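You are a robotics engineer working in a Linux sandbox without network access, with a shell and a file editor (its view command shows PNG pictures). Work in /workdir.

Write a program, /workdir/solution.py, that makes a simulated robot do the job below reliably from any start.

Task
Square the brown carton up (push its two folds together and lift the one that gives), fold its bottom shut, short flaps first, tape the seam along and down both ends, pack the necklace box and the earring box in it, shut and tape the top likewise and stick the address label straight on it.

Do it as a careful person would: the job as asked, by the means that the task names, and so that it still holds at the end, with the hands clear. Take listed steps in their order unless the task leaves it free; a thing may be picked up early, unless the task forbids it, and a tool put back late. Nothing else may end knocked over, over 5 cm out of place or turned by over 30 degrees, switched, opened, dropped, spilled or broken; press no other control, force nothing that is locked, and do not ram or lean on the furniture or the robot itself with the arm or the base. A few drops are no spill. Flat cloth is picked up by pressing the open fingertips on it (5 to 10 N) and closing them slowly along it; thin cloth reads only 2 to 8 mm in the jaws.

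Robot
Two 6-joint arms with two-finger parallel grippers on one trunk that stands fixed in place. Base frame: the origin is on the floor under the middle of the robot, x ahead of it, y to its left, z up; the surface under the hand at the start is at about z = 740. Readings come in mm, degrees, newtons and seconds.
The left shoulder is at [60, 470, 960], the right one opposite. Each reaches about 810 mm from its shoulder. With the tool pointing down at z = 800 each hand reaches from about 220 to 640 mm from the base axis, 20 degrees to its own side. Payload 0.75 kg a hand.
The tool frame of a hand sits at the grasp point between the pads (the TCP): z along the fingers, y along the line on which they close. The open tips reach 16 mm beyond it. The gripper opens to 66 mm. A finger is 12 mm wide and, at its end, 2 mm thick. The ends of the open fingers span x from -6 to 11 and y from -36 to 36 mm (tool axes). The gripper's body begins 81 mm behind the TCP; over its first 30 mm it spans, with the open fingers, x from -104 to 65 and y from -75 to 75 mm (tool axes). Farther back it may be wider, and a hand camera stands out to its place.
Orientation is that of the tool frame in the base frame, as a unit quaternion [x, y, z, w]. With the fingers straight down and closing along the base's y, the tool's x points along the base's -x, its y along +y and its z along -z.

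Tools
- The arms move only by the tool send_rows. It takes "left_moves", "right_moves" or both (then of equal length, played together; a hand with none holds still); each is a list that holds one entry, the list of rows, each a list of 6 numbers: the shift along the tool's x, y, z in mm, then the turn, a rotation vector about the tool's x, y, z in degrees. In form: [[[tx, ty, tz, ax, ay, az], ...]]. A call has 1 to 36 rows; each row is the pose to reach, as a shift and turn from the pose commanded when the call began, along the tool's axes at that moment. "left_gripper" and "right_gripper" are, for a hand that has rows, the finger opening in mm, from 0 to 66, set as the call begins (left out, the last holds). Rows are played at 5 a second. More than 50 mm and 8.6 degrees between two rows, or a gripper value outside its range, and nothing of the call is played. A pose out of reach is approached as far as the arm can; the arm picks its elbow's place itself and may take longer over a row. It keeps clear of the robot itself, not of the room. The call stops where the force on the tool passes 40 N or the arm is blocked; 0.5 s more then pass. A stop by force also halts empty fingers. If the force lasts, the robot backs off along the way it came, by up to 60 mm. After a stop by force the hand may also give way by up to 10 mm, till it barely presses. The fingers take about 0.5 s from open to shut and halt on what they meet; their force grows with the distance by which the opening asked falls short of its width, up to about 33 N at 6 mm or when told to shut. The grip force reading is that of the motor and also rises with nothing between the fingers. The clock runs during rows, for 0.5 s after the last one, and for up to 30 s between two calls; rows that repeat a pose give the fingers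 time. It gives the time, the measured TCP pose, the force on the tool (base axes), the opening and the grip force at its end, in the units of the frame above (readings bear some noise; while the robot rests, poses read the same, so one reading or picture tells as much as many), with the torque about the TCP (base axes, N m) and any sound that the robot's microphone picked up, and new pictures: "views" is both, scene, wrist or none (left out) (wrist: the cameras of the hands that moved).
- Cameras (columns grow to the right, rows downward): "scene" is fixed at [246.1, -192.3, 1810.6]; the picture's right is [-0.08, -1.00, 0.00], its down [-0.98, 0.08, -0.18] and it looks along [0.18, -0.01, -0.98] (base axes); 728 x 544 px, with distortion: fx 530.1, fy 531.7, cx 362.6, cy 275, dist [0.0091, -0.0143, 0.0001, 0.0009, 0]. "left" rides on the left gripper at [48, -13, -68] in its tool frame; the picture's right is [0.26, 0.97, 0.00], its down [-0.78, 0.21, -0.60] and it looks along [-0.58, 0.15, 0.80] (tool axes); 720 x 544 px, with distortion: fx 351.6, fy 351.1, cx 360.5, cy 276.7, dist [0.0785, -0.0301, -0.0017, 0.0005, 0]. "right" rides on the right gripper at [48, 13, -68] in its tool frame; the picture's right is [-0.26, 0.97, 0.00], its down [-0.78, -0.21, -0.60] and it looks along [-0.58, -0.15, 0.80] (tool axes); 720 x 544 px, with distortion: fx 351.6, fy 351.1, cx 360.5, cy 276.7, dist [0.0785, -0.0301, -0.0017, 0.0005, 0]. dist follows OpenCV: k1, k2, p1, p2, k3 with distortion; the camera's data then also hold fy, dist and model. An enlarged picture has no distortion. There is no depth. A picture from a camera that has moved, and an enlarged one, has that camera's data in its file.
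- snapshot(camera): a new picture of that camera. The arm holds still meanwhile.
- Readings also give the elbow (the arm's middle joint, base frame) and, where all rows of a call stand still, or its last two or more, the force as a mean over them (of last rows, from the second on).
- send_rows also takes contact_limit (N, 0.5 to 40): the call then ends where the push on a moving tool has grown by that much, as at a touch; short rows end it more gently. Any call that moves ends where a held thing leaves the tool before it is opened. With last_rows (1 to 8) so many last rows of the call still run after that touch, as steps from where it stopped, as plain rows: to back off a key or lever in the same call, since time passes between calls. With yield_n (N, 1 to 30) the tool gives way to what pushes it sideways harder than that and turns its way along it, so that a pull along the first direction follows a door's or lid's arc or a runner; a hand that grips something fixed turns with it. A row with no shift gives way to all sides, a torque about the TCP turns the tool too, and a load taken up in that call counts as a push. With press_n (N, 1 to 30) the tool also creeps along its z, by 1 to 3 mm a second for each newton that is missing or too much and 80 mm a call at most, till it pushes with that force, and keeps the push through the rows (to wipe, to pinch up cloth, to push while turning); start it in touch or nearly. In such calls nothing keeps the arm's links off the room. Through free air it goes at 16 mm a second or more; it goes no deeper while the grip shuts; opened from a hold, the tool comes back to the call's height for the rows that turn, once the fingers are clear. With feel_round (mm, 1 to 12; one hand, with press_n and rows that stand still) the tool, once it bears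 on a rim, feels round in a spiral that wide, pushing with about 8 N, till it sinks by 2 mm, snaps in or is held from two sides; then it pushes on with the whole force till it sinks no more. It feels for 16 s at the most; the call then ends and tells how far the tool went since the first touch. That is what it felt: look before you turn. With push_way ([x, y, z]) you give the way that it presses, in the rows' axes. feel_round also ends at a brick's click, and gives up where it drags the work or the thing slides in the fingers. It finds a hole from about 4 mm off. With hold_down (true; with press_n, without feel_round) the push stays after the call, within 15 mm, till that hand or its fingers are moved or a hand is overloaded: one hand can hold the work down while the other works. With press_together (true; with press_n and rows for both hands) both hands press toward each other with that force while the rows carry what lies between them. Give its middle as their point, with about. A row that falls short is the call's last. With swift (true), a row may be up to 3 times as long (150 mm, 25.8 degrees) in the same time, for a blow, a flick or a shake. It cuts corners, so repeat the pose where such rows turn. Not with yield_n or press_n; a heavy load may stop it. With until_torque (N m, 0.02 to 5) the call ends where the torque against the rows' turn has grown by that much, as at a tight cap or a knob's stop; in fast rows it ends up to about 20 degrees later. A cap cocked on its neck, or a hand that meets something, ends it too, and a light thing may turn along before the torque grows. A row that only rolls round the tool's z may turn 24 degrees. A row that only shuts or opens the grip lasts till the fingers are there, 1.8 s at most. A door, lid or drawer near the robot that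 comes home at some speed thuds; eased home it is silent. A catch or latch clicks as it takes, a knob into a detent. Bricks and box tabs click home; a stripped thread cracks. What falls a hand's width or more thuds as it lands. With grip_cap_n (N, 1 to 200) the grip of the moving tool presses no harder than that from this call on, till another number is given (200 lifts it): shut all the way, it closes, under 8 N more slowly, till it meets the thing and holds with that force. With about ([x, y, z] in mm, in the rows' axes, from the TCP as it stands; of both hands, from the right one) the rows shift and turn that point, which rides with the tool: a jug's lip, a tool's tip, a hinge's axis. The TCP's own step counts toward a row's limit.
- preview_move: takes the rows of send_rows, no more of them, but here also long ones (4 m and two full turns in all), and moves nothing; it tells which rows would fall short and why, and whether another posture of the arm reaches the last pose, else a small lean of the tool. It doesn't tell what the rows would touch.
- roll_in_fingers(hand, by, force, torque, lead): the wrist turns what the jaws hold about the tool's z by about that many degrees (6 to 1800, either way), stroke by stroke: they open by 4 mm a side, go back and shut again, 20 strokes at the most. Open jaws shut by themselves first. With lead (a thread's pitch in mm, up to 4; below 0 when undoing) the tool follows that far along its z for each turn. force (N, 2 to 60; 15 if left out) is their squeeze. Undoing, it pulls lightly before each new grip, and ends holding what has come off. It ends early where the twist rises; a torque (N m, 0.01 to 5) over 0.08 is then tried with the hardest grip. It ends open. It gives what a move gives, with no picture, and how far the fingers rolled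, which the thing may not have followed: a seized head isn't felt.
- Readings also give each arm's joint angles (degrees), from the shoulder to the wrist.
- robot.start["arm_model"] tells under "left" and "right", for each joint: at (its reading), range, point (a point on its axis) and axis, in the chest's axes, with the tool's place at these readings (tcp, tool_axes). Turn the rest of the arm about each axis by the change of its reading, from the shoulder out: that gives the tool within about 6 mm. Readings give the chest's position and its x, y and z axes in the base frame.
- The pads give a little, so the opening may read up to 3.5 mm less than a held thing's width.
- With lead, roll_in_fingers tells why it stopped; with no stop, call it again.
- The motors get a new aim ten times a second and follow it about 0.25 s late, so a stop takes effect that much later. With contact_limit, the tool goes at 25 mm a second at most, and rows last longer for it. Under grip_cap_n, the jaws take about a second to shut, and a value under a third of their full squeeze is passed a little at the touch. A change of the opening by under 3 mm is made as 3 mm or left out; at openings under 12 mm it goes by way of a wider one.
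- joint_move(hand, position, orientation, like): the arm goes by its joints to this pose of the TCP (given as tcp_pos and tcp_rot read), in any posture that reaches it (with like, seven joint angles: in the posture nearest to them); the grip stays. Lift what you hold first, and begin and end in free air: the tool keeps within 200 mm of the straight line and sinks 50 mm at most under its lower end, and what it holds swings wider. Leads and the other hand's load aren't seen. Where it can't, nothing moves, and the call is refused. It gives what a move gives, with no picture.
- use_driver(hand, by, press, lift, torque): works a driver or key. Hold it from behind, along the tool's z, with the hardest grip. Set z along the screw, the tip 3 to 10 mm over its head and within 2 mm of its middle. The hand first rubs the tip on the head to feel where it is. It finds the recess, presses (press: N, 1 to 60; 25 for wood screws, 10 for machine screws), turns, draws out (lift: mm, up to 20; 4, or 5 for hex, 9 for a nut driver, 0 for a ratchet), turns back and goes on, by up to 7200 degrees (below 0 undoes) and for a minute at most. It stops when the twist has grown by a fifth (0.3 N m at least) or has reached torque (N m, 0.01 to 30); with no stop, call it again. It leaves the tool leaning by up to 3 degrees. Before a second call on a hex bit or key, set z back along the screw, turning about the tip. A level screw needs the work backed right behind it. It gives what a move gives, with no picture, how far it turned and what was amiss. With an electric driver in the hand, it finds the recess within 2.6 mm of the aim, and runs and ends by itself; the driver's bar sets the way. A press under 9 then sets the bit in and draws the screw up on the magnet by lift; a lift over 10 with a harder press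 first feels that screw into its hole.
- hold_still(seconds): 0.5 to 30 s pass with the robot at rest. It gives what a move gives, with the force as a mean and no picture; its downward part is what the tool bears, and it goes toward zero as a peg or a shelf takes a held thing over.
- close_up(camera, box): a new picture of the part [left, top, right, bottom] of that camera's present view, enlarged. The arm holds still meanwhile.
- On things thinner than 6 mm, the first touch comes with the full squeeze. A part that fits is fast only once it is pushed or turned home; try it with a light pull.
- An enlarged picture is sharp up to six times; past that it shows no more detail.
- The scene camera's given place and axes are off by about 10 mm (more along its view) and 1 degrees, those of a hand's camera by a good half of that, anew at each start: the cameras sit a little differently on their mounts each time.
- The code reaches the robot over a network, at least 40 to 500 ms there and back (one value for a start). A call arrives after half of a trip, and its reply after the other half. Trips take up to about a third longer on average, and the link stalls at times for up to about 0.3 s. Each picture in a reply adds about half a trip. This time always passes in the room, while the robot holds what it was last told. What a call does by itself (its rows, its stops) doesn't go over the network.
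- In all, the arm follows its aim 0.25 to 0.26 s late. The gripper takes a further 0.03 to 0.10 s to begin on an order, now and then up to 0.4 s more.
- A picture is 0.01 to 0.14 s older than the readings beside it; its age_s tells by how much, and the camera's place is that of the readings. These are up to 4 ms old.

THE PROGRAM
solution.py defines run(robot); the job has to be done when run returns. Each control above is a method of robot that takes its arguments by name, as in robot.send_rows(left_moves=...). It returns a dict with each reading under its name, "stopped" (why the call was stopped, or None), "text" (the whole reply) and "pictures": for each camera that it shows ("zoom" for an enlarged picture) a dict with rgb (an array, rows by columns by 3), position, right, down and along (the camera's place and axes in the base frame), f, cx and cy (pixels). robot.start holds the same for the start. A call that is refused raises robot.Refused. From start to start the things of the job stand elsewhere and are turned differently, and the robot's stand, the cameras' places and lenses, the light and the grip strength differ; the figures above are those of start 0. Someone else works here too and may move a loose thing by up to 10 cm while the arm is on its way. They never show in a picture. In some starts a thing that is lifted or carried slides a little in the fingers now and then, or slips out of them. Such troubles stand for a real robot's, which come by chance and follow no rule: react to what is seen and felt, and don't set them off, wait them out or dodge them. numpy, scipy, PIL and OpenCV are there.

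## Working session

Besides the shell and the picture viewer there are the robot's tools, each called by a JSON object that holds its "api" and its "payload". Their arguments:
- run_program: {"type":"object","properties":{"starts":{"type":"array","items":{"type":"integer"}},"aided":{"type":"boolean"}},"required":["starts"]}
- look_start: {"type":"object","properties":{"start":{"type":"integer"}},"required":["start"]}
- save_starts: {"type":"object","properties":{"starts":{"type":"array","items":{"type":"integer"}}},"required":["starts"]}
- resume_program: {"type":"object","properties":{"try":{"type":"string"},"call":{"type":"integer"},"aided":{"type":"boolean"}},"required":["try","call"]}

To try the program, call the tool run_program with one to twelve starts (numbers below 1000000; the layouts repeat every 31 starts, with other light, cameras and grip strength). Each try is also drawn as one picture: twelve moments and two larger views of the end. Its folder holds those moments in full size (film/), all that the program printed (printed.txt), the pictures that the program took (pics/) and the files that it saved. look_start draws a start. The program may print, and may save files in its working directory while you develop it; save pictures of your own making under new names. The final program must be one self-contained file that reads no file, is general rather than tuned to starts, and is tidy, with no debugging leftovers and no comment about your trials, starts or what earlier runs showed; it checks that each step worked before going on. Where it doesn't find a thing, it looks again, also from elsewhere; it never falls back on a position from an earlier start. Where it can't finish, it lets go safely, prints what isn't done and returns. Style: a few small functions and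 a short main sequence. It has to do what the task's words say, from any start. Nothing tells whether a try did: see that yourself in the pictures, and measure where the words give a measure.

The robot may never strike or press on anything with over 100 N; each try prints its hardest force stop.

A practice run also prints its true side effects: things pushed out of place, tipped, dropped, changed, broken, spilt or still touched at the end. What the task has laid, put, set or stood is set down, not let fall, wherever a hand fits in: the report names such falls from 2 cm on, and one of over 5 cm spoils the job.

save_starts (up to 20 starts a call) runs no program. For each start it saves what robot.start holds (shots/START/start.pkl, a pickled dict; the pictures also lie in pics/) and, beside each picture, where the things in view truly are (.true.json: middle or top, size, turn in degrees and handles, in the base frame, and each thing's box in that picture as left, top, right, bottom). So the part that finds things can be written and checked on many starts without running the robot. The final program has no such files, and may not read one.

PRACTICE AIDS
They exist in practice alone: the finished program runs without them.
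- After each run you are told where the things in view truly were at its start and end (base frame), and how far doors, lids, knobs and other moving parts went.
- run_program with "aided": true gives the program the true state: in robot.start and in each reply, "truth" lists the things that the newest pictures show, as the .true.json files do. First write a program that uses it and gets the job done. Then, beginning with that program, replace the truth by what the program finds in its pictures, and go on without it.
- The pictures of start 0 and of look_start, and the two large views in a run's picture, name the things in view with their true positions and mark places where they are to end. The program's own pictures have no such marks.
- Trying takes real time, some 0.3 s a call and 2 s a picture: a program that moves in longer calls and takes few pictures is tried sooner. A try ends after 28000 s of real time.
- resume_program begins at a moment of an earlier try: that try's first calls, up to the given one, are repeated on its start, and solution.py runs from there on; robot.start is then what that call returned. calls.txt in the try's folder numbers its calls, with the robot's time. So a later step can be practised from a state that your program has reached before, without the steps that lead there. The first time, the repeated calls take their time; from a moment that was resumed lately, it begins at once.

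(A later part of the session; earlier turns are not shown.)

View /workdir/pics/b.png

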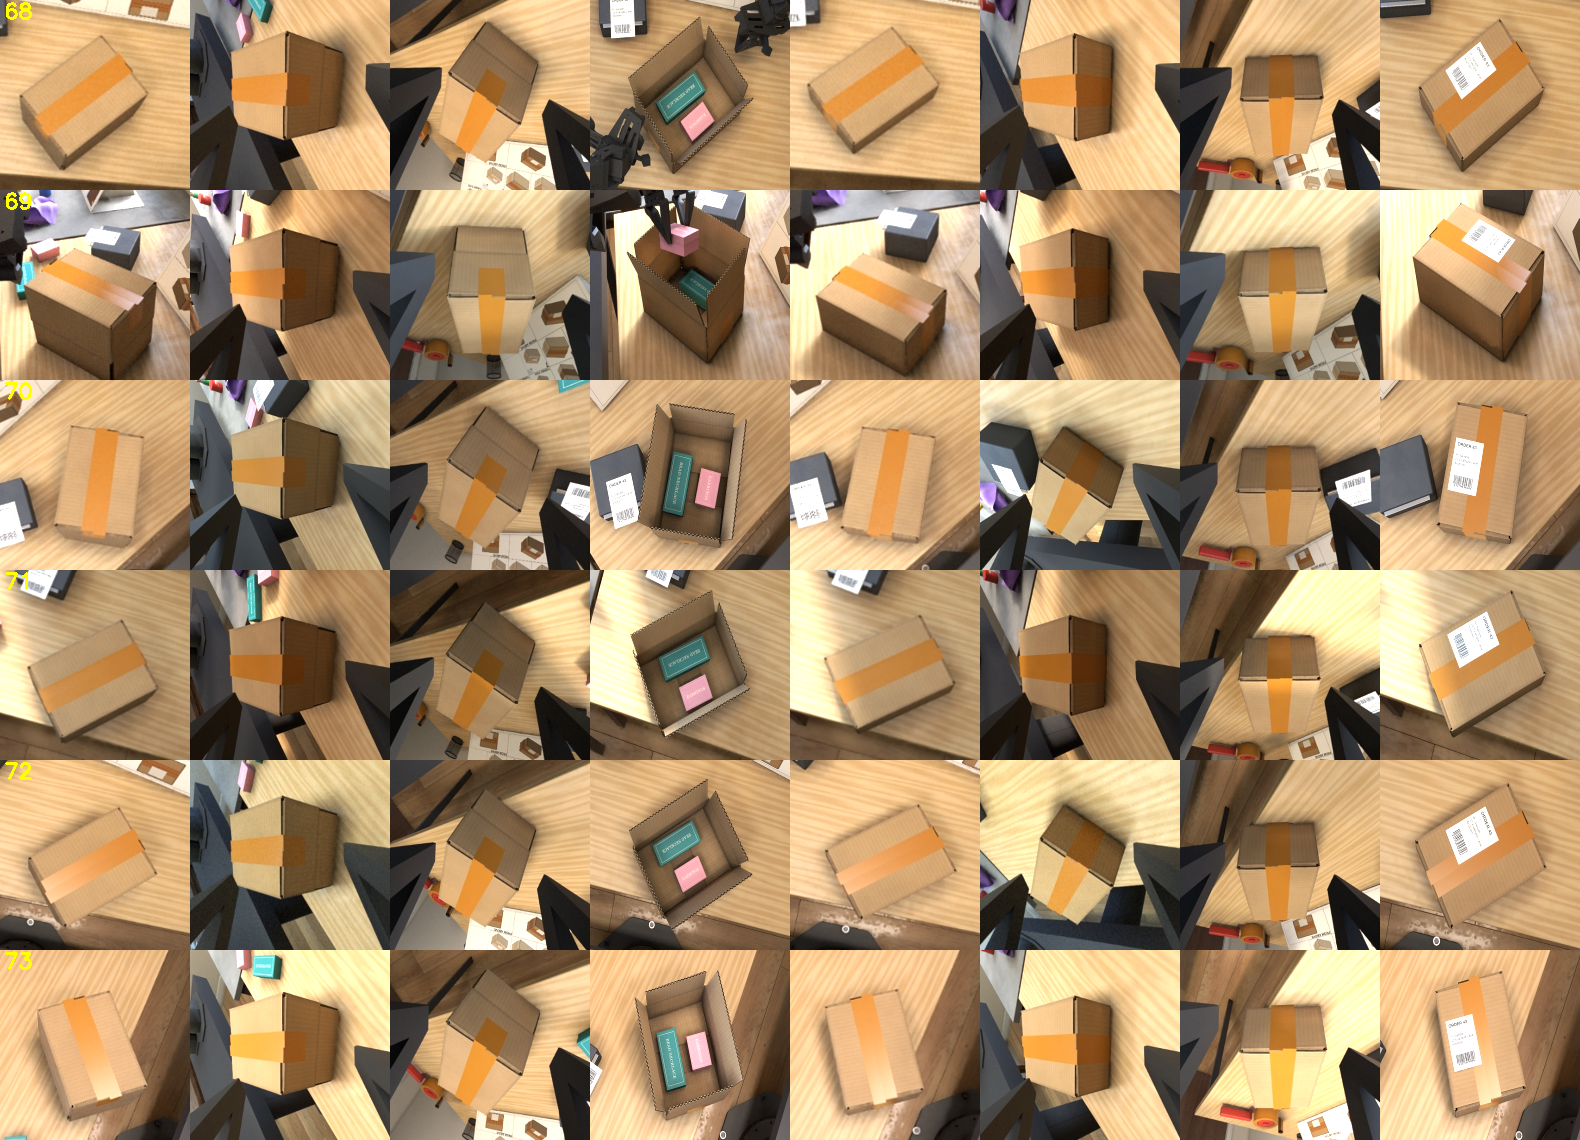

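{"api": "run_program", "payload": {"starts": [74,75,76,77,78,79,80,81,82,83,84,85]}}

```text
start 74: the program ran to its end; ended at 1796 s after 804 calls; force stops 0; side effects: none; picture: runs/107_start74/film.png
truly, at the start (base frame, mm): brown carton middle [502.0, -131.0, 742.0], turned -117.0 degrees; necklace box middle [397.0, 148.0, 755.0], turned 124.0 degrees; brown carton inside top [462.0, -111.0, 818.0], turned -117.0 degrees; earring box middle [541.0, 213.0, 757.0], turned -92.0 degrees; address label middle [605.0, 92.0, 815.0], turned -95.0 degrees; brown carton back bottom flap middle [356.0, -225.0, 751.0], turned to 0.0 degrees (shut 90.0, open 0.0); brown carton back wall middle [435.0, -265.0, 751.0], turned to 178.0 degrees (shut 90.0, open 0.0); brown carton front bottom flap middle [423.0, -91.0, 742.0], turned to 0.0 degrees (shut 90.0, open 0.0); brown carton left bottom flap middle [440.0, -66.0, 748.0], turned to 0.0 degrees (shut 90.0, open 0.0); brown carton left wall middle [516.0, -104.0, 748.0], turned to 2.0 degrees (shut 90.0, open 0.0); brown carton back top flap middle [514.0, -305.0, 751.0], turned to 0.0 degrees (shut 90.0, open 0.0); brown carton front top flap middle [582.0, -171.0, 742.0], turned to 0.0 degrees (shut 90.0, open 0.0); brown carton left top flap middle [592.0, -142.0, 748.0], turned to 0.0 degrees (shut 90.0, open 0.0); label feeder middle [643.0, 89.0, 777.0], turned -95.0 degrees
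truly, at the end (base frame, mm): brown carton middle [446.0, -2.0, 792.0], turned -52.0 degrees; address label middle [420.0, -25.0, 845.0], turned -143.0 degrees
truly, parts that move: brown carton back bottom flap turns from 90 (shut) to 0 (open) degrees: 0 at the start, -3.6 to 90.6 on the way, 90 at the end; brown carton back wall turns from 90 (shut) to 0 (open) degrees: 178 at the start, 45 to 178 on the way, 91.8 at the end; brown carton front bottom flap turns from 90 (shut) to 0 (open) degrees: 0 at the start, -2.2 to 90.6 on the way, 90 at the end; brown carton left bottom flap turns from 90 (shut) to 0 (open) degrees: 0 at the start, 0 to 159.7 on the way, 89.7 at the end; brown carton left wall turns from 90 (shut) to 0 (open) degrees: 2 at the start, 2 to 135 on the way, 88.2 at the end; brown carton back top flap turns from 90 (shut) to 0 (open) degrees: 0 at the start, -38.3 to 90.4 on the way, 90.3 at the end; brown carton front top flap turns from 90 (shut) to 0 (open) degrees: 0 at the start, -39.5 to 90.6 on the way, 90.5 at the end; brown carton left top flap turns from 90 (shut) to 0 (open) degrees: 0 at the start, 0 to 161.1 on the way, 97.9 at the end
The carton is packed, taped and labelled.

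start 75: the program ran to its end; ended at 1727 s after 841 calls; force stops 0; side effects: none; picture: runs/107_start75/film.png
truly, at the start (base frame, mm): brown carton middle [427.0, -158.0, 742.0], turned -87.0 degrees; necklace box middle [468.0, 36.0, 755.0], turned 142.0 degrees; brown carton inside top [382.0, -160.0, 818.0], turned -87.0 degrees; earring box middle [361.0, 168.0, 757.0], turned 55.0 degrees; address label middle [573.0, 146.0, 815.0], turned -88.0 degrees; brown carton left wall middle [425.0, -128.0, 748.0], turned to 2.0 degrees (shut 90.0, open 0.0); brown carton left bottom flap middle [340.0, -132.0, 748.0], turned to 0.0 degrees (shut 90.0, open 0.0); brown carton front bottom flap middle [338.0, -163.0, 742.0], turned to 0.0 degrees (shut 90.0, open 0.0); brown carton left top flap middle [510.0, -124.0, 748.0], turned to 0.0 degrees (shut 90.0, open 0.0); brown carton front top flap middle [515.0, -154.0, 742.0], turned to 0.0 degrees (shut 90.0, open 0.0); brown carton back wall middle [434.0, -308.0, 751.0], turned to 178.0 degrees (shut 90.0, open 0.0); brown carton back bottom flap middle [345.0, -312.0, 751.0], turned to 0.0 degrees (shut 90.0, open 0.0); brown carton back top flap middle [523.0, -304.0, 751.0], turned to 0.0 degrees (shut 90.0, open 0.0); label feeder middle [611.0, 147.0, 777.0], turned -88.0 degrees; duster middle [436.0, 402.0, 760.0], its own corners [[422.0, 421.0, 741.0], [385.0, 330.0, 746.0], [490.0, 340.0, 741.0], [492.0, 512.0, 741.0]], 18% lying open
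truly, at the end (base frame, mm): brown carton middle [475.0, 14.0, 792.0], turned -51.0 degrees; address label middle [444.0, -10.0, 845.0], turned -140.0 degrees
truly, parts that move: brown carton left wall turns from 90 (shut) to 0 (open) degrees: 2 at the start, 2 to 135 on the way, 88.4 at the end; brown carton left bottom flap turns from 90 (shut) to 0 (open) degrees: 0 at the start, 0 to 159.7 on the way, 89.7 at the end; brown carton front bottom flap turns from 90 (shut) to 0 (open) degrees: 0 at the start, -2.2 to 90.5 on the way, 90 at the end; brown carton left top flap turns from 90 (shut) to 0 (open) degrees: 0 at the start, 0 to 160.5 on the way, 93.4 at the end; brown carton front top flap turns from 90 (shut) to 0 (open) degrees: 0 at the start, -36.5 to 90.5 on the way, 90.4 at the end; brown carton back wall turns from 90 (shut) to 0 (open) degrees: 178 at the start, 45 to 178 on the way, 91.6 at the end; brown carton back bottom flap turns from 90 (shut) to 0 (open) degrees: 0 at the start, -4 to 90.5 on the way, 90 at the end; brown carton back top flap turns from 90 (shut) to 0 (open) degrees: 0 at the start, -39.7 to 90.4 on the way, 90.3 at the end
The carton is packed, taped and labelled.

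start 76: the program ran to its end; ended at 1695 s after 832 calls; force stops 0; side effects: none; picture: runs/107_start76/film.png
truly, at the start (base frame, mm): brown carton middle [458.0, -38.0, 742.0], turned -120.0 degrees; necklace box middle [335.0, 193.0, 755.0], turned 54.0 degrees; brown carton inside top [419.0, -16.0, 818.0], turned -120.0 degrees; earring box middle [455.0, 223.0, 757.0], turned -102.0 degrees; address label middle [552.0, 175.0, 815.0], turned -69.0 degrees; brown carton back bottom flap middle [306.0, -124.0, 751.0], turned to 0.0 degrees (shut 90.0, open 0.0); brown carton back wall middle [383.0, -168.0, 751.0], turned to 178.0 degrees (shut 90.0, open 0.0); brown carton front bottom flap middle [380.0, 6.0, 742.0], turned to 0.0 degrees (shut 90.0, open 0.0); brown carton back top flap middle [460.0, -212.0, 751.0], turned to 0.0 degrees (shut 90.0, open 0.0); brown carton left bottom flap middle [399.0, 30.0, 748.0], turned to 0.0 degrees (shut 90.0, open 0.0); brown carton left wall middle [473.0, -12.0, 748.0], turned to 2.0 degrees (shut 90.0, open 0.0); label feeder middle [588.0, 189.0, 777.0], turned -69.0 degrees; brown carton front top flap middle [535.0, -82.0, 742.0], turned to 0.0 degrees (shut 90.0, open 0.0); duster middle [386.0, 452.0, 760.0], its own corners [[372.0, 471.0, 741.0], [335.0, 380.0, 746.0], [440.0, 390.0, 741.0], [442.0, 562.0, 741.0]], 18% lying open; brown carton left top flap middle [546.0, -54.0, 748.0], turned to 0.0 degrees (shut 90.0, open 0.0)
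truly, at the end (base frame, mm): brown carton middle [461.0, 18.0, 792.0], turned -49.0 degrees; address label middle [431.0, -5.0, 845.0], turned -138.0 degrees
truly, parts that move: brown carton back bottom flap turns from 90 (shut) to 0 (open) degrees: 0 at the start, -4.1 to 90.7 on the way, 90 at the end; brown carton back wall turns from 90 (shut) to 0 (open) degrees: 178 at the start, 45 to 178 on the way, 91.6 at the end; brown carton front bottom flap turns from 90 (shut) to 0 (open) degrees: 0 at the start, -2.2 to 90.6 on the way, 90 at the end; brown carton back top flap turns from 90 (shut) to 0 (open) degrees: 0 at the start, -41 to 90.6 on the way, 90.4 at the end; brown carton left bottom flap turns from 90 (shut) to 0 (open) degrees: 0 at the start, 0 to 160.8 on the way, 89.7 at the end; brown carton left wall turns from 90 (shut) to 0 (open) degrees: 2 at the start, 2 to 135 on the way, 88.4 at the end; brown carton front top flap turns from 90 (shut) to 0 (open) degrees: 0 at the start, -35.5 to 90.5 on the way, 90.4 at the end; brown carton left top flap turns from 90 (shut) to 0 (open) degrees: 0 at the start, 0 to 143.8 on the way, 91.3 at the end
Trying again: the necklace box has moved.
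The carton is packed, taped and labelled.

start 77: the program ran to its end; ended at 1639 s after 819 calls; force stops 0; side effects: none; picture: runs/107_start77/film.png
truly, at the start (base frame, mm): brown carton middle [401.0, -67.0, 742.0], turned -97.0 degrees; necklace box middle [377.0, 185.0, 755.0], turned -130.0 degrees; brown carton inside top [357.0, -62.0, 818.0], turned -97.0 degrees; earring box middle [332.0, 294.0, 757.0], turned 110.0 degrees; address label middle [520.0, 235.0, 815.0], turned -89.0 degrees; brown carton left bottom flap middle [321.0, -27.0, 748.0], turned to 0.0 degrees (shut 90.0, open 0.0); brown carton left wall middle [405.0, -37.0, 748.0], turned to 2.0 degrees (shut 90.0, open 0.0); brown carton front bottom flap middle [313.0, -56.0, 742.0], turned to 0.0 degrees (shut 90.0, open 0.0); brown carton left top flap middle [489.0, -48.0, 748.0], turned to 0.0 degrees (shut 90.0, open 0.0); brown carton back bottom flap middle [294.0, -205.0, 751.0], turned to 0.0 degrees (shut 90.0, open 0.0); brown carton front top flap middle [489.0, -79.0, 742.0], turned to 0.0 degrees (shut 90.0, open 0.0); brown carton back wall middle [382.0, -216.0, 751.0], turned to 178.0 degrees (shut 90.0, open 0.0); label feeder middle [558.0, 235.0, 777.0], turned -89.0 degrees; brown carton back top flap middle [470.0, -227.0, 751.0], turned to 0.0 degrees (shut 90.0, open 0.0); duster middle [336.0, 502.0, 760.0], its own corners [[322.0, 521.0, 741.0], [285.0, 430.0, 746.0], [390.0, 440.0, 741.0], [392.0, 612.0, 741.0]], 18% lying open; carton leaflet middle [730.0, -86.0, 873.0], turned -97.0 degrees
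truly, at the end (base frame, mm): brown carton middle [445.0, 9.0, 792.0], turned -52.0 degrees; address label middle [416.0, -14.0, 845.0], turned -142.0 degrees
truly, parts that move: brown carton left bottom flap turns from 90 (shut) to 0 (open) degrees: 0 at the start, 0 to 158.6 on the way, 89.7 at the end; brown carton left wall turns from 90 (shut) to 0 (open) degrees: 2 at the start, 2 to 135 on the way, 88.6 at the end; brown carton front bottom flap turns from 90 (shut) to 0 (open) degrees: 0 at the start, -2.3 to 90.6 on the way, 90 at the end; brown carton left top flap turns from 90 (shut) to 0 (open) degrees: 0 at the start, 0 to 143.8 on the way, 91.6 at the end; brown carton back bottom flap turns from 90 (shut) to 0 (open) degrees: 0 at the start, -3.8 to 90.7 on the way, 90 at the end; brown carton front top flap turns from 90 (shut) to 0 (open) degrees: 0 at the start, -40.2 to 90.5 on the way, 90.4 at the end; brown carton back wall turns from 90 (shut) to 0 (open) degrees: 178 at the start, 45 to 178 on the way, 91.4 at the end; brown carton back top flap turns from 90 (shut) to 0 (open) degrees: 0 at the start, -36.6 to 90.5 on the way, 90.4 at the end
Trying again: the earring box has moved.
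The carton is packed, taped and labelled.

start 78: the program ran to its end; ended at 1850 s after 810 calls; force stops 0; side effects: none; picture: runs/107_start78/film.png
truly, at the start (base frame, mm): brown carton middle [406.0, -78.0, 742.0], turned -67.0 degrees; necklace box middle [359.0, 101.0, 755.0], turned 90.0 degrees; brown carton inside top [365.0, -96.0, 818.0], turned -67.0 degrees; earring box middle [500.0, 202.0, 757.0], turned -149.0 degrees; address label middle [607.0, 110.0, 815.0], turned -55.0 degrees; brown carton left bottom flap middle [316.0, -84.0, 748.0], turned to 0.0 degrees (shut 90.0, open 0.0); brown carton front bottom flap middle [324.0, -114.0, 742.0], turned to 0.0 degrees (shut 90.0, open 0.0); brown carton left wall middle [394.0, -51.0, 748.0], turned to 2.0 degrees (shut 90.0, open 0.0); brown carton back bottom flap middle [383.0, -251.0, 751.0], turned to 0.0 degrees (shut 90.0, open 0.0); brown carton left top flap middle [472.0, -17.0, 748.0], turned to 0.0 degrees (shut 90.0, open 0.0); brown carton front top flap middle [487.0, -43.0, 742.0], turned to 0.0 degrees (shut 90.0, open 0.0); brown carton back wall middle [465.0, -216.0, 751.0], turned to 178.0 degrees (shut 90.0, open 0.0); brown carton back top flap middle [547.0, -181.0, 751.0], turned to 0.0 degrees (shut 90.0, open 0.0); label feeder middle [638.0, 132.0, 777.0], turned -55.0 degrees; red tape gun middle [542.0, -408.0, 769.0], turned -12.0 degrees; duster middle [435.0, 502.0, 760.0], its own corners [[422.0, 521.0, 741.0], [384.0, 430.0, 746.0], [490.0, 441.0, 741.0], [491.0, 612.0, 741.0]], 18% lying open
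truly, at the end (base frame, mm): brown carton middle [446.0, -12.0, 792.0], turned -55.0 degrees; address label middle [416.0, -38.0, 845.0], turned -145.0 degrees
truly, parts that move: brown carton left bottom flap turns from 90 (shut) to 0 (open) degrees: 0 at the start, 0 to 161.9 on the way, 89.7 at the end; brown carton front bottom flap turns from 90 (shut) to 0 (open) degrees: 0 at the start, -2.4 to 90.5 on the way, 90 at the end; brown carton left wall turns from 90 (shut) to 0 (open) degrees: 2 at the start, 2 to 135 on the way, 87.7 at the end; brown carton back bottom flap turns from 90 (shut) to 0 (open) degrees: 0 at the start, -3.7 to 90.4 on the way, 90 at the end; brown carton left top flap turns from 90 (shut) to 0 (open) degrees: 0 at the start, 0 to 160.7 on the way, 97.6 at the end; brown carton front top flap turns from 90 (shut) to 0 (open) degrees: 0 at the start, -35.8 to 90.5 on the way, 90.4 at the end; brown carton back wall turns from 90 (shut) to 0 (open) degrees: 178 at the start, 45 to 178 on the way, 92.3 at the end; brown carton back top flap turns from 90 (shut) to 0 (open) degrees: 0 at the start, -39.4 to 90.4 on the way, 90.3 at the end
The carton is packed, taped and labelled.

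start 79: the program ran to its end; ended at 2003 s after 903 calls; force stops 1, the hardest at 40 N; side effects: none; picture: runs/107_start79/film.png
truly, at the start (base frame, mm): brown carton middle [387.0, -117.0, 742.0], turned -78.0 degrees; necklace box middle [365.0, 91.0, 755.0], turned -97.0 degrees; brown carton inside top [343.0, -126.0, 818.0], turned -78.0 degrees; earring box middle [361.0, 182.0, 757.0], turned 154.0 degrees; address label middle [528.0, 178.0, 815.0], turned -67.0 degrees; brown carton left bottom flap middle [297.0, -105.0, 748.0], turned to 0.0 degrees (shut 90.0, open 0.0); brown carton front bottom flap middle [300.0, -135.0, 742.0], turned to 0.0 degrees (shut 90.0, open 0.0); brown carton left wall middle [380.0, -87.0, 748.0], turned to 2.0 degrees (shut 90.0, open 0.0); brown carton back bottom flap middle [331.0, -282.0, 751.0], turned to 0.0 degrees (shut 90.0, open 0.0); brown carton back wall middle [418.0, -263.0, 751.0], turned to 178.0 degrees (shut 90.0, open 0.0); brown carton left top flap middle [463.0, -69.0, 748.0], turned to 0.0 degrees (shut 90.0, open 0.0); brown carton front top flap middle [474.0, -98.0, 742.0], turned to 0.0 degrees (shut 90.0, open 0.0); brown carton back top flap middle [505.0, -245.0, 751.0], turned to 0.0 degrees (shut 90.0, open 0.0); label feeder middle [563.0, 192.0, 777.0], turned -67.0 degrees; duster middle [386.0, 452.0, 760.0], its own corners [[372.0, 471.0, 741.0], [335.0, 380.0, 746.0], [440.0, 390.0, 741.0], [442.0, 562.0, 741.0]], 18% lying open; red tape gun middle [483.0, -457.0, 769.0], turned 9.0 degrees
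truly, at the end (base frame, mm): brown carton middle [469.0, 1.0, 792.0], turned -50.0 degrees; address label middle [495.0, 189.0, 785.0], turned -67.0 degrees
truly, parts that move: brown carton left bottom flap turns from 90 (shut) to 0 (open) degrees: 0 at the start, -0.1 to 156.8 on the way, 89.7 at the end; brown carton front bottom flap turns from 90 (shut) to 0 (open) degrees: 0 at the start, -2.2 to 90.5 on the way, 90 at the end; brown carton left wall turns from 90 (shut) to 0 (open) degrees: 2 at the start, 2 to 135 on the way, 87.8 at the end; brown carton back bottom flap turns from 90 (shut) to 0 (open) degrees: 0 at the start, -3.4 to 90.5 on the way, 90 at the end; brown carton back wall turns from 90 (shut) to 0 (open) degrees: 178 at the start, 45 to 178 on the way, 92.2 at the end; brown carton left top flap turns from 90 (shut) to 0 (open) degrees: 0 at the start, -0.1 to 157 on the way, 95.3 at the end; brown carton front top flap turns from 90 (shut) to 0 (open) degrees: 0 at the start, -40 to 90.5 on the way, 90.5 at the end; brown carton back top flap turns from 90 (shut) to 0 (open) degrees: 0 at the start, -38.3 to 90.4 on the way, 90.4 at the end
Trying again: stopped in row 1 (left hand): the force on the tool passed its limit at 40 N (the readings are from after the stop).
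Trying again: the earring box has moved.
Trying again: the label feeder is not seen.
Trying again: the label feeder is not seen.
Trying again: the label feeder is not seen.
Trying again: the label feeder is not seen.
Trying again: the label feeder is not seen.
Stopped: the label feeder is not seen. Not done: stick the label on.

start 80: the program ran to its end; ended at 2060 s after 820 calls; force stops 0; side effects: none; picture: runs/107_start80/film.png
truly, at the start (base frame, mm): brown carton middle [428.0, -113.0, 742.0], turned -77.0 degrees; necklace box middle [367.0, 114.0, 755.0], turned -56.0 degrees; brown carton inside top [385.0, -124.0, 818.0], turned -77.0 degrees; earring box middle [441.0, 235.0, 757.0], turned 74.0 degrees; address label middle [552.0, 115.0, 815.0], turned -76.0 degrees; brown carton left bottom flap middle [339.0, -104.0, 748.0], turned to 0.0 degrees (shut 90.0, open 0.0); brown carton front bottom flap middle [342.0, -134.0, 742.0], turned to 0.0 degrees (shut 90.0, open 0.0); brown carton left wall middle [421.0, -84.0, 748.0], turned to 2.0 degrees (shut 90.0, open 0.0); brown carton back bottom flap middle [377.0, -280.0, 751.0], turned to 0.0 degrees (shut 90.0, open 0.0); brown carton left top flap middle [504.0, -64.0, 748.0], turned to 0.0 degrees (shut 90.0, open 0.0); brown carton back wall middle [463.0, -259.0, 751.0], turned to 178.0 degrees (shut 90.0, open 0.0); brown carton front top flap middle [515.0, -93.0, 742.0], turned to 0.0 degrees (shut 90.0, open 0.0); label feeder middle [589.0, 124.0, 777.0], turned -76.0 degrees; brown carton back top flap middle [550.0, -239.0, 751.0], turned to 0.0 degrees (shut 90.0, open 0.0); duster middle [386.0, 452.0, 760.0], its own corners [[372.0, 471.0, 741.0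], [335.0, 380.0, 746.0], [440.0, 390.0, 741.0], [442.0, 562.0, 741.0]], 18% lying open
truly, at the end (base frame, mm): brown carton middle [466.0, 6.0, 792.0], turned -54.0 degrees; address label middle [432.0, -23.0, 845.0], turned -144.0 degrees
truly, parts that move: brown carton left bottom flap turns from 90 (shut) to 0 (open) degrees: 0 at the start, 0 to 159.5 on the way, 89.7 at the end; brown carton front bottom flap turns from 90 (shut) to 0 (open) degrees: 0 at the start, -2.1 to 90.5 on the way, 90 at the end; brown carton left wall turns from 90 (shut) to 0 (open) degrees: 2 at the start, 2 to 135 on the way, 87.8 at the end; brown carton back bottom flap turns from 90 (shut) to 0 (open) degrees: 0 at the start, -4.5 to 90.6 on the way, 90 at the end; brown carton left top flap turns from 90 (shut) to 0 (open) degrees: 0 at the start, 0 to 144 on the way, 89.9 at the end; brown carton back wall turns from 90 (shut) to 0 (open) degrees: 178 at the start, 45 to 178 on the way, 92.2 at the end; brown carton front top flap turns from 90 (shut) to 0 (open) degrees: 0 at the start, -35.3 to 90.3 on the way, 90.2 at the end; brown carton back top flap turns from 90 (shut) to 0 (open) degrees: 0 at the start, -39.7 to 90.3 on the way, 90.2 at the end
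The carton is packed, taped and labelled.

start 81: the program ran to its end; ended at 1687 s after 844 calls; force stops 0; side effects: none; picture: runs/107_start81/film.png
truly, at the start (base frame, mm): brown carton middle [422.0, -102.0, 742.0], turned -84.0 degrees; necklace box middle [368.0, 105.0, 755.0], turned -17.0 degrees; brown carton inside top [378.0, -107.0, 818.0], turned -84.0 degrees; earring box middle [487.0, 103.0, 757.0], turned -18.0 degrees; address label middle [574.0, 158.0, 815.0], turned -79.0 degrees; brown carton left bottom flap middle [335.0, -81.0, 748.0], turned to 0.0 degrees (shut 90.0, open 0.0); brown carton left wall middle [419.0, -72.0, 748.0], turned to 2.0 degrees (shut 90.0, open 0.0); brown carton front bottom flap middle [334.0, -112.0, 742.0], turned to 0.0 degrees (shut 90.0, open 0.0); brown carton left top flap middle [503.0, -63.0, 748.0], turned to 0.0 degrees (shut 90.0, open 0.0); label feeder middle [611.0, 165.0, 777.0], turned -79.0 degrees; brown carton back bottom flap middle [350.0, -261.0, 751.0], turned to 0.0 degrees (shut 90.0, open 0.0); brown carton front top flap middle [511.0, -93.0, 742.0], turned to 0.0 degrees (shut 90.0, open 0.0); brown carton back wall middle [438.0, -251.0, 751.0], turned to 178.0 degrees (shut 90.0, open 0.0); duster middle [436.0, 452.0, 760.0], its own corners [[422.0, 471.0, 741.0], [385.0, 380.0, 746.0], [490.0, 390.0, 741.0], [492.0, 562.0, 741.0]], 18% lying open; brown carton back top flap middle [526.0, -242.0, 751.0], turned to 0.0 degrees (shut 90.0, open 0.0)
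truly, at the end (base frame, mm): brown carton middle [431.0, -2.0, 792.0], turned -56.0 degrees; address label middle [396.0, -31.0, 845.0], turned -146.0 degrees
truly, parts that move: brown carton left bottom flap turns from 90 (shut) to 0 (open) degrees: 0 at the start, 0 to 159.3 on the way, 89.7 at the end; brown carton left wall turns from 90 (shut) to 0 (open) degrees: 2 at the start, 2 to 135 on the way, 87.4 at the end; brown carton front bottom flap turns from 90 (shut) to 0 (open) degrees: 0 at the start, -2.2 to 90.5 on the way, 90 at the end; brown carton left top flap turns from 90 (shut) to 0 (open) degrees: 0 at the start, 0 to 143.9 on the way, 90 at the end; brown carton back bottom flap turns from 90 (shut) to 0 (open) degrees: 0 at the start, -3.1 to 90.5 on the way, 90 at the end; brown carton front top flap turns from 90 (shut) to 0 (open) degrees: 0 at the start, -40.1 to 90.4 on the way, 90.3 at the end; brown carton back wall turns from 90 (shut) to 0 (open) degrees: 178 at the start, 45 to 178 on the way, 92.6 at the end; brown carton back top flap turns from 90 (shut) to 0 (open) degrees: 0 at the start, -36 to 90.4 on the way, 90.3 at the end
Trying again: the earring box does not keep still.
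The carton is packed, taped and labelled.

start 82: the program ran to its end; ended at 1585 s after 804 calls; force stops 0; side effects: none; picture: runs/107_start82/film.png
truly, at the start (base frame, mm): brown carton middle [513.0, -197.0, 742.0], turned -113.0 degrees; necklace box middle [476.0, 27.0, 755.0], turned 25.0 degrees; brown carton inside top [472.0, -180.0, 818.0], turned -113.0 degrees; earring box middle [358.0, 181.0, 757.0], turned -101.0 degrees; address label middle [612.0, 126.0, 815.0], turned -77.0 degrees; brown carton back wall middle [455.0, -335.0, 751.0], turned to 178.0 degrees (shut 90.0, open 0.0); brown carton back bottom flap middle [373.0, -301.0, 751.0], turned to 0.0 degrees (shut 90.0, open 0.0); brown carton back top flap middle [537.0, -369.0, 751.0], turned to 0.0 degrees (shut 90.0, open 0.0); brown carton right bottom flap middle [365.0, -330.0, 744.0], turned to -0.0 degrees (shut 90.0, open 0.0); brown carton left wall middle [525.0, -169.0, 748.0], turned to 2.0 degrees (shut 90.0, open 0.0); brown carton front bottom flap middle [431.0, -162.0, 742.0], turned to 0.0 degrees (shut 90.0, open 0.0); brown carton front top flap middle [595.0, -231.0, 742.0], turned to 0.0 degrees (shut 90.0, open 0.0); brown carton left bottom flap middle [446.0, -136.0, 748.0], turned to 0.0 degrees (shut 90.0, open 0.0); brown carton left top flap middle [603.0, -202.0, 748.0], turned to 0.0 degrees (shut 90.0, open 0.0); red tape gun middle [523.0, -569.0, 769.0], turned 7.0 degrees; carton leaflet middle [817.0, -269.0, 873.0], turned -88.0 degrees
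truly, at the end (base frame, mm): brown carton middle [448.0, 4.0, 792.0], turned -50.0 degrees; address label middle [416.0, -23.0, 845.0], turned -141.0 degrees
truly, parts that move: brown carton back wall turns from 90 (shut) to 0 (open) degrees: 178 at the start, 45 to 178 on the way, 91.8 at the end; brown carton back bottom flap turns from 90 (shut) to 0 (open) degrees: 0 at the start, -3.5 to 90.6 on the way, 90 at the end; brown carton back top flap turns from 90 (shut) to 0 (open) degrees: 0 at the start, -39.4 to 90.4 on the way, 90.3 at the end; brown carton right bottom flap turns from 90 (shut) to 0 (open) degrees: -0 at the start, -0 to 161 on the way, 89.7 at the end; brown carton left wall turns from 90 (shut) to 0 (open) degrees: 2 at the start, 2 to 135 on the way, 88.2 at the end; brown carton front bottom flap turns from 90 (shut) to 0 (open) degrees: 0 at the start, -2.2 to 90.5 on the way, 90 at the end; brown carton front top flap turns from 90 (shut) to 0 (open) degrees: 0 at the start, -38.7 to 90.6 on the way, 90.5 at the end; brown carton left bottom flap turns from 90 (shut) to 0 (open) degrees: 0 at the start, 0 to 157.2 on the way, 89.7 at the end
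The carton is packed, taped and labelled.

start 83: the program ran to its end; ended at 437 s after 232 calls; force stops 0; side effects: none; picture: runs/107_start83/film.png
truly, at the start (base frame, mm): brown carton middle [447.0, -250.0, 742.0], turned -85.0 degrees; necklace box middle [397.0, -26.0, 755.0], turned 73.0 degrees; brown carton inside top [403.0, -254.0, 818.0], turned -85.0 degrees; earring box middle [521.0, 131.0, 757.0], turned 166.0 degrees; address label middle [522.0, -11.0, 815.0], turned -103.0 degrees; brown carton back bottom flap middle [373.0, -408.0, 751.0], turned to 0.0 degrees (shut 90.0, open 0.0); brown carton front bottom flap middle [359.0, -258.0, 742.0], turned to 0.0 degrees (shut 90.0, open 0.0); brown carton left bottom flap middle [360.0, -228.0, 748.0], turned to 0.0 degrees (shut 90.0, open 0.0); label feeder middle [559.0, -19.0, 777.0], turned -103.0 degrees; brown carton back wall middle [462.0, -399.0, 751.0], turned to 178.0 degrees (shut 90.0, open 0.0); brown carton left wall middle [444.0, -220.0, 748.0], turned to 2.0 degrees (shut 90.0, open 0.0); brown carton left top flap middle [529.0, -212.0, 748.0], turned to 0.0 degrees (shut 90.0, open 0.0); brown carton back top flap middle [550.0, -391.0, 751.0], turned to 0.0 degrees (shut 90.0, open 0.0); brown carton front top flap middle [536.0, -242.0, 742.0], turned to 0.0 degrees (shut 90.0, open 0.0); duster middle [436.0, 352.0, 760.0], its own corners [[422.0, 371.0, 741.0], [385.0, 280.0, 746.0], [490.0, 290.0, 741.0], [492.0, 462.0, 741.0]], 18% lying open; red tape gun middle [542.0, -562.0, 769.0], turned 2.0 degrees
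truly, at the end (base frame, mm): brown carton middle [421.0, -288.0, 742.0], turned -95.0 degrees; necklace box middle [394.0, 149.0, 755.0], turned 45.0 degrees; brown carton inside top [377.0, -284.0, 819.0], turned -95.0 degrees; earring box middle [521.0, 131.0, 757.0], turned 166.0 degrees; address label middle [522.0, -11.0, 815.0], turned -103.0 degrees
truly, parts that move: brown carton back bottom flap turns from 90 (shut) to 0 (open) degrees: 0 at the start, 0 to 0 on the way, 0 at the end; brown carton front bottom flap turns from 90 (shut) to 0 (open) degrees: 0 at the start, -0.1 to 0 on the way, -0 at the end; brown carton left bottom flap turns from 90 (shut) to 0 (open) degrees: 0 at the start, 0 to 0.4 on the way, 0.4 at the end; brown carton back wall turns from 90 (shut) to 0 (open) degrees: 178 at the start, 178 to 178 on the way, 178 at the end; brown carton left wall turns from 90 (shut) to 0 (open) degrees: 2 at the start, 2 to 2 on the way, 2 at the end; brown carton left top flap turns from 90 (shut) to 0 (open) degrees: 0 at the start, 0 to 0 on the way, 0 at the end; brown carton back top flap turns from 90 (shut) to 0 (open) degrees: 0 at the start, 0 to 0 on the way, 0 at the end; brown carton front top flap turns from 90 (shut) to 0 (open) degrees: 0 at the start, 0 to 0 on the way, 0 at the end
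Trying again: the left hand has no room to work.
Trying again: the left hand has no room to work.
Trying again: the left hand has no room to work.
Trying again: the left hand has no room to work.
Trying again: the left hand has no room to work.
Stopped: the left hand has no room to work. Not done: square the carton up, fold and tape the bottom, turn the carton over, pack the two boxes, fold and tape the top, put the tape gun back, stick the label on.

start 84: the program ran to its end; ended at 1696 s after 808 calls; force stops 0; side effects: none; picture: runs/107_start84/film.png
truly, at the start (base frame, mm): brown carton middle [441.0, -93.0, 742.0], turned -120.0 degrees; necklace box middle [350.0, 136.0, 755.0], turned -107.0 degrees; brown carton inside top [403.0, -70.0, 818.0], turned -120.0 degrees; earring box middle [451.0, 307.0, 757.0], turned 72.0 degrees; address label middle [568.0, 312.0, 815.0], turned -124.0 degrees; brown carton left bottom flap middle [383.0, -24.0, 748.0], turned to 0.0 degrees (shut 90.0, open 0.0); label feeder middle [599.0, 291.0, 777.0], turned -124.0 degrees; brown carton front bottom flap middle [365.0, -48.0, 742.0], turned to 0.0 degrees (shut 90.0, open 0.0); brown carton back bottom flap middle [289.0, -177.0, 751.0], turned to 0.0 degrees (shut 90.0, open 0.0); brown carton left wall middle [457.0, -67.0, 748.0], turned to 2.0 degrees (shut 90.0, open 0.0); brown carton back wall middle [365.0, -222.0, 751.0], turned to 178.0 degrees (shut 90.0, open 0.0); brown carton left top flap middle [530.0, -110.0, 748.0], turned to 0.0 degrees (shut 90.0, open 0.0); brown carton front top flap middle [518.0, -138.0, 742.0], turned to 0.0 degrees (shut 90.0, open 0.0); brown carton back top flap middle [442.0, -267.0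, 751.0], turned to 0.0 degrees (shut 90.0, open 0.0); duster middle [386.0, 552.0, 760.0], its own corners [[372.0, 571.0, 741.0], [335.0, 480.0, 746.0], [440.0, 490.0, 741.0], [442.0, 662.0, 741.0]], 18% lying open
truly, at the end (base frame, mm): brown carton middle [475.0, 21.0, 792.0], turned -49.0 degrees; address label middle [441.0, -8.0, 845.0], turned -139.0 degrees
truly, parts that move: brown carton left bottom flap turns from 90 (shut) to 0 (open) degrees: 0 at the start, 0 to 162.2 on the way, 89.7 at the end; brown carton front bottom flap turns from 90 (shut) to 0 (open) degrees: 0 at the start, -2.2 to 90.6 on the way, 90 at the end; brown carton back bottom flap turns from 90 (shut) to 0 (open) degrees: 0 at the start, -4.3 to 90.6 on the way, 90 at the end; brown carton left wall turns from 90 (shut) to 0 (open) degrees: 2 at the start, 2 to 135 on the way, 87.9 at the end; brown carton back wall turns from 90 (shut) to 0 (open) degrees: 178 at the start, 45 to 178 on the way, 92.1 at the end; brown carton left top flap turns from 90 (shut) to 0 (open) degrees: 0 at the start, 0 to 144 on the way, 90 at the end; brown carton front top flap turns from 90 (shut) to 0 (open) degrees: 0 at the start, -37 to 90.3 on the way, 90.3 at the end; brown carton back top flap turns from 90 (shut) to 0 (open) degrees: 0 at the start, -37.6 to 90.3 on the way, 90.2 at the end
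The carton is packed, taped and labelled.

start 85: the program ran to its end; ended at 1755 s after 831 calls; force stops 0; side effects: none; picture: runs/107_start85/film.png
truly, at the start (base frame, mm): brown carton middle [507.0, -187.0, 742.0], turned -67.0 degrees; necklace box middle [412.0, 1.0, 755.0], turned -97.0 degrees; brown carton inside top [466.0, -204.0, 818.0], turned -67.0 degrees; earring box middle [360.0, 125.0, 757.0], turned 144.0 degrees; address label middle [542.0, 64.0, 815.0], turned -92.0 degrees; brown carton left bottom flap middle [417.0, -192.0, 748.0], turned to 0.0 degrees (shut 90.0, open 0.0); brown carton front bottom flap middle [425.0, -221.0, 742.0], turned to 0.0 degrees (shut 90.0, open 0.0); brown carton back bottom flap middle [483.0, -359.0, 751.0], turned to 0.0 degrees (shut 90.0, open 0.0); brown carton left wall middle [495.0, -159.0, 748.0], turned to 2.0 degrees (shut 90.0, open 0.0); brown carton back wall middle [565.0, -325.0, 751.0], turned to 178.0 degrees (shut 90.0, open 0.0); brown carton left top flap middle [574.0, -126.0, 748.0], turned to 0.0 degrees (shut 90.0, open 0.0); brown carton front top flap middle [589.0, -153.0, 742.0], turned to 0.0 degrees (shut 90.0, open 0.0); label feeder middle [580.0, 63.0, 777.0], turned -92.0 degrees; brown carton back top flap middle [647.0, -291.0, 751.0], turned to 0.0 degrees (shut 90.0, open 0.0)
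truly, at the end (base frame, mm): brown carton middle [464.0, 8.0, 792.0], turned -53.0 degrees; address label middle [433.0, -17.0, 845.0], turned -143.0 degrees
truly, parts that move: brown carton left bottom flap turns from 90 (shut) to 0 (open) degrees: 0 at the start, 0 to 160.1 on the way, 89.7 at the end; brown carton front bottom flap turns from 90 (shut) to 0 (open) degrees: 0 at the start, -2.3 to 90.5 on the way, 90 at the end; brown carton back bottom flap turns from 90 (shut) to 0 (open) degrees: 0 at the start, -3.2 to 90.6 on the way, 90 at the end; brown carton left wall turns from 90 (shut) to 0 (open) degrees: 2 at the start, 2 to 135 on the way, 87.9 at the end; brown carton back wall turns from 90 (shut) to 0 (open) degrees: 178 at the start, 45 to 178 on the way, 92.1 at the end; brown carton left top flap turns from 90 (shut) to 0 (open) degrees: 0 at the start, 0 to 158.3 on the way, 96.2 at the end; brown carton front top flap turns from 90 (shut) to 0 (open) degrees: 0 at the start, -38.8 to 90.5 on the way, 90.5 at the end; brown carton back top flap turns from 90 (shut) to 0 (open) degrees: 0 at the start, -38.8 to 90.4 on the way, 90.2 at the end
Trying again: the earring box has moved.
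The carton is packed, taped and labelled.
```

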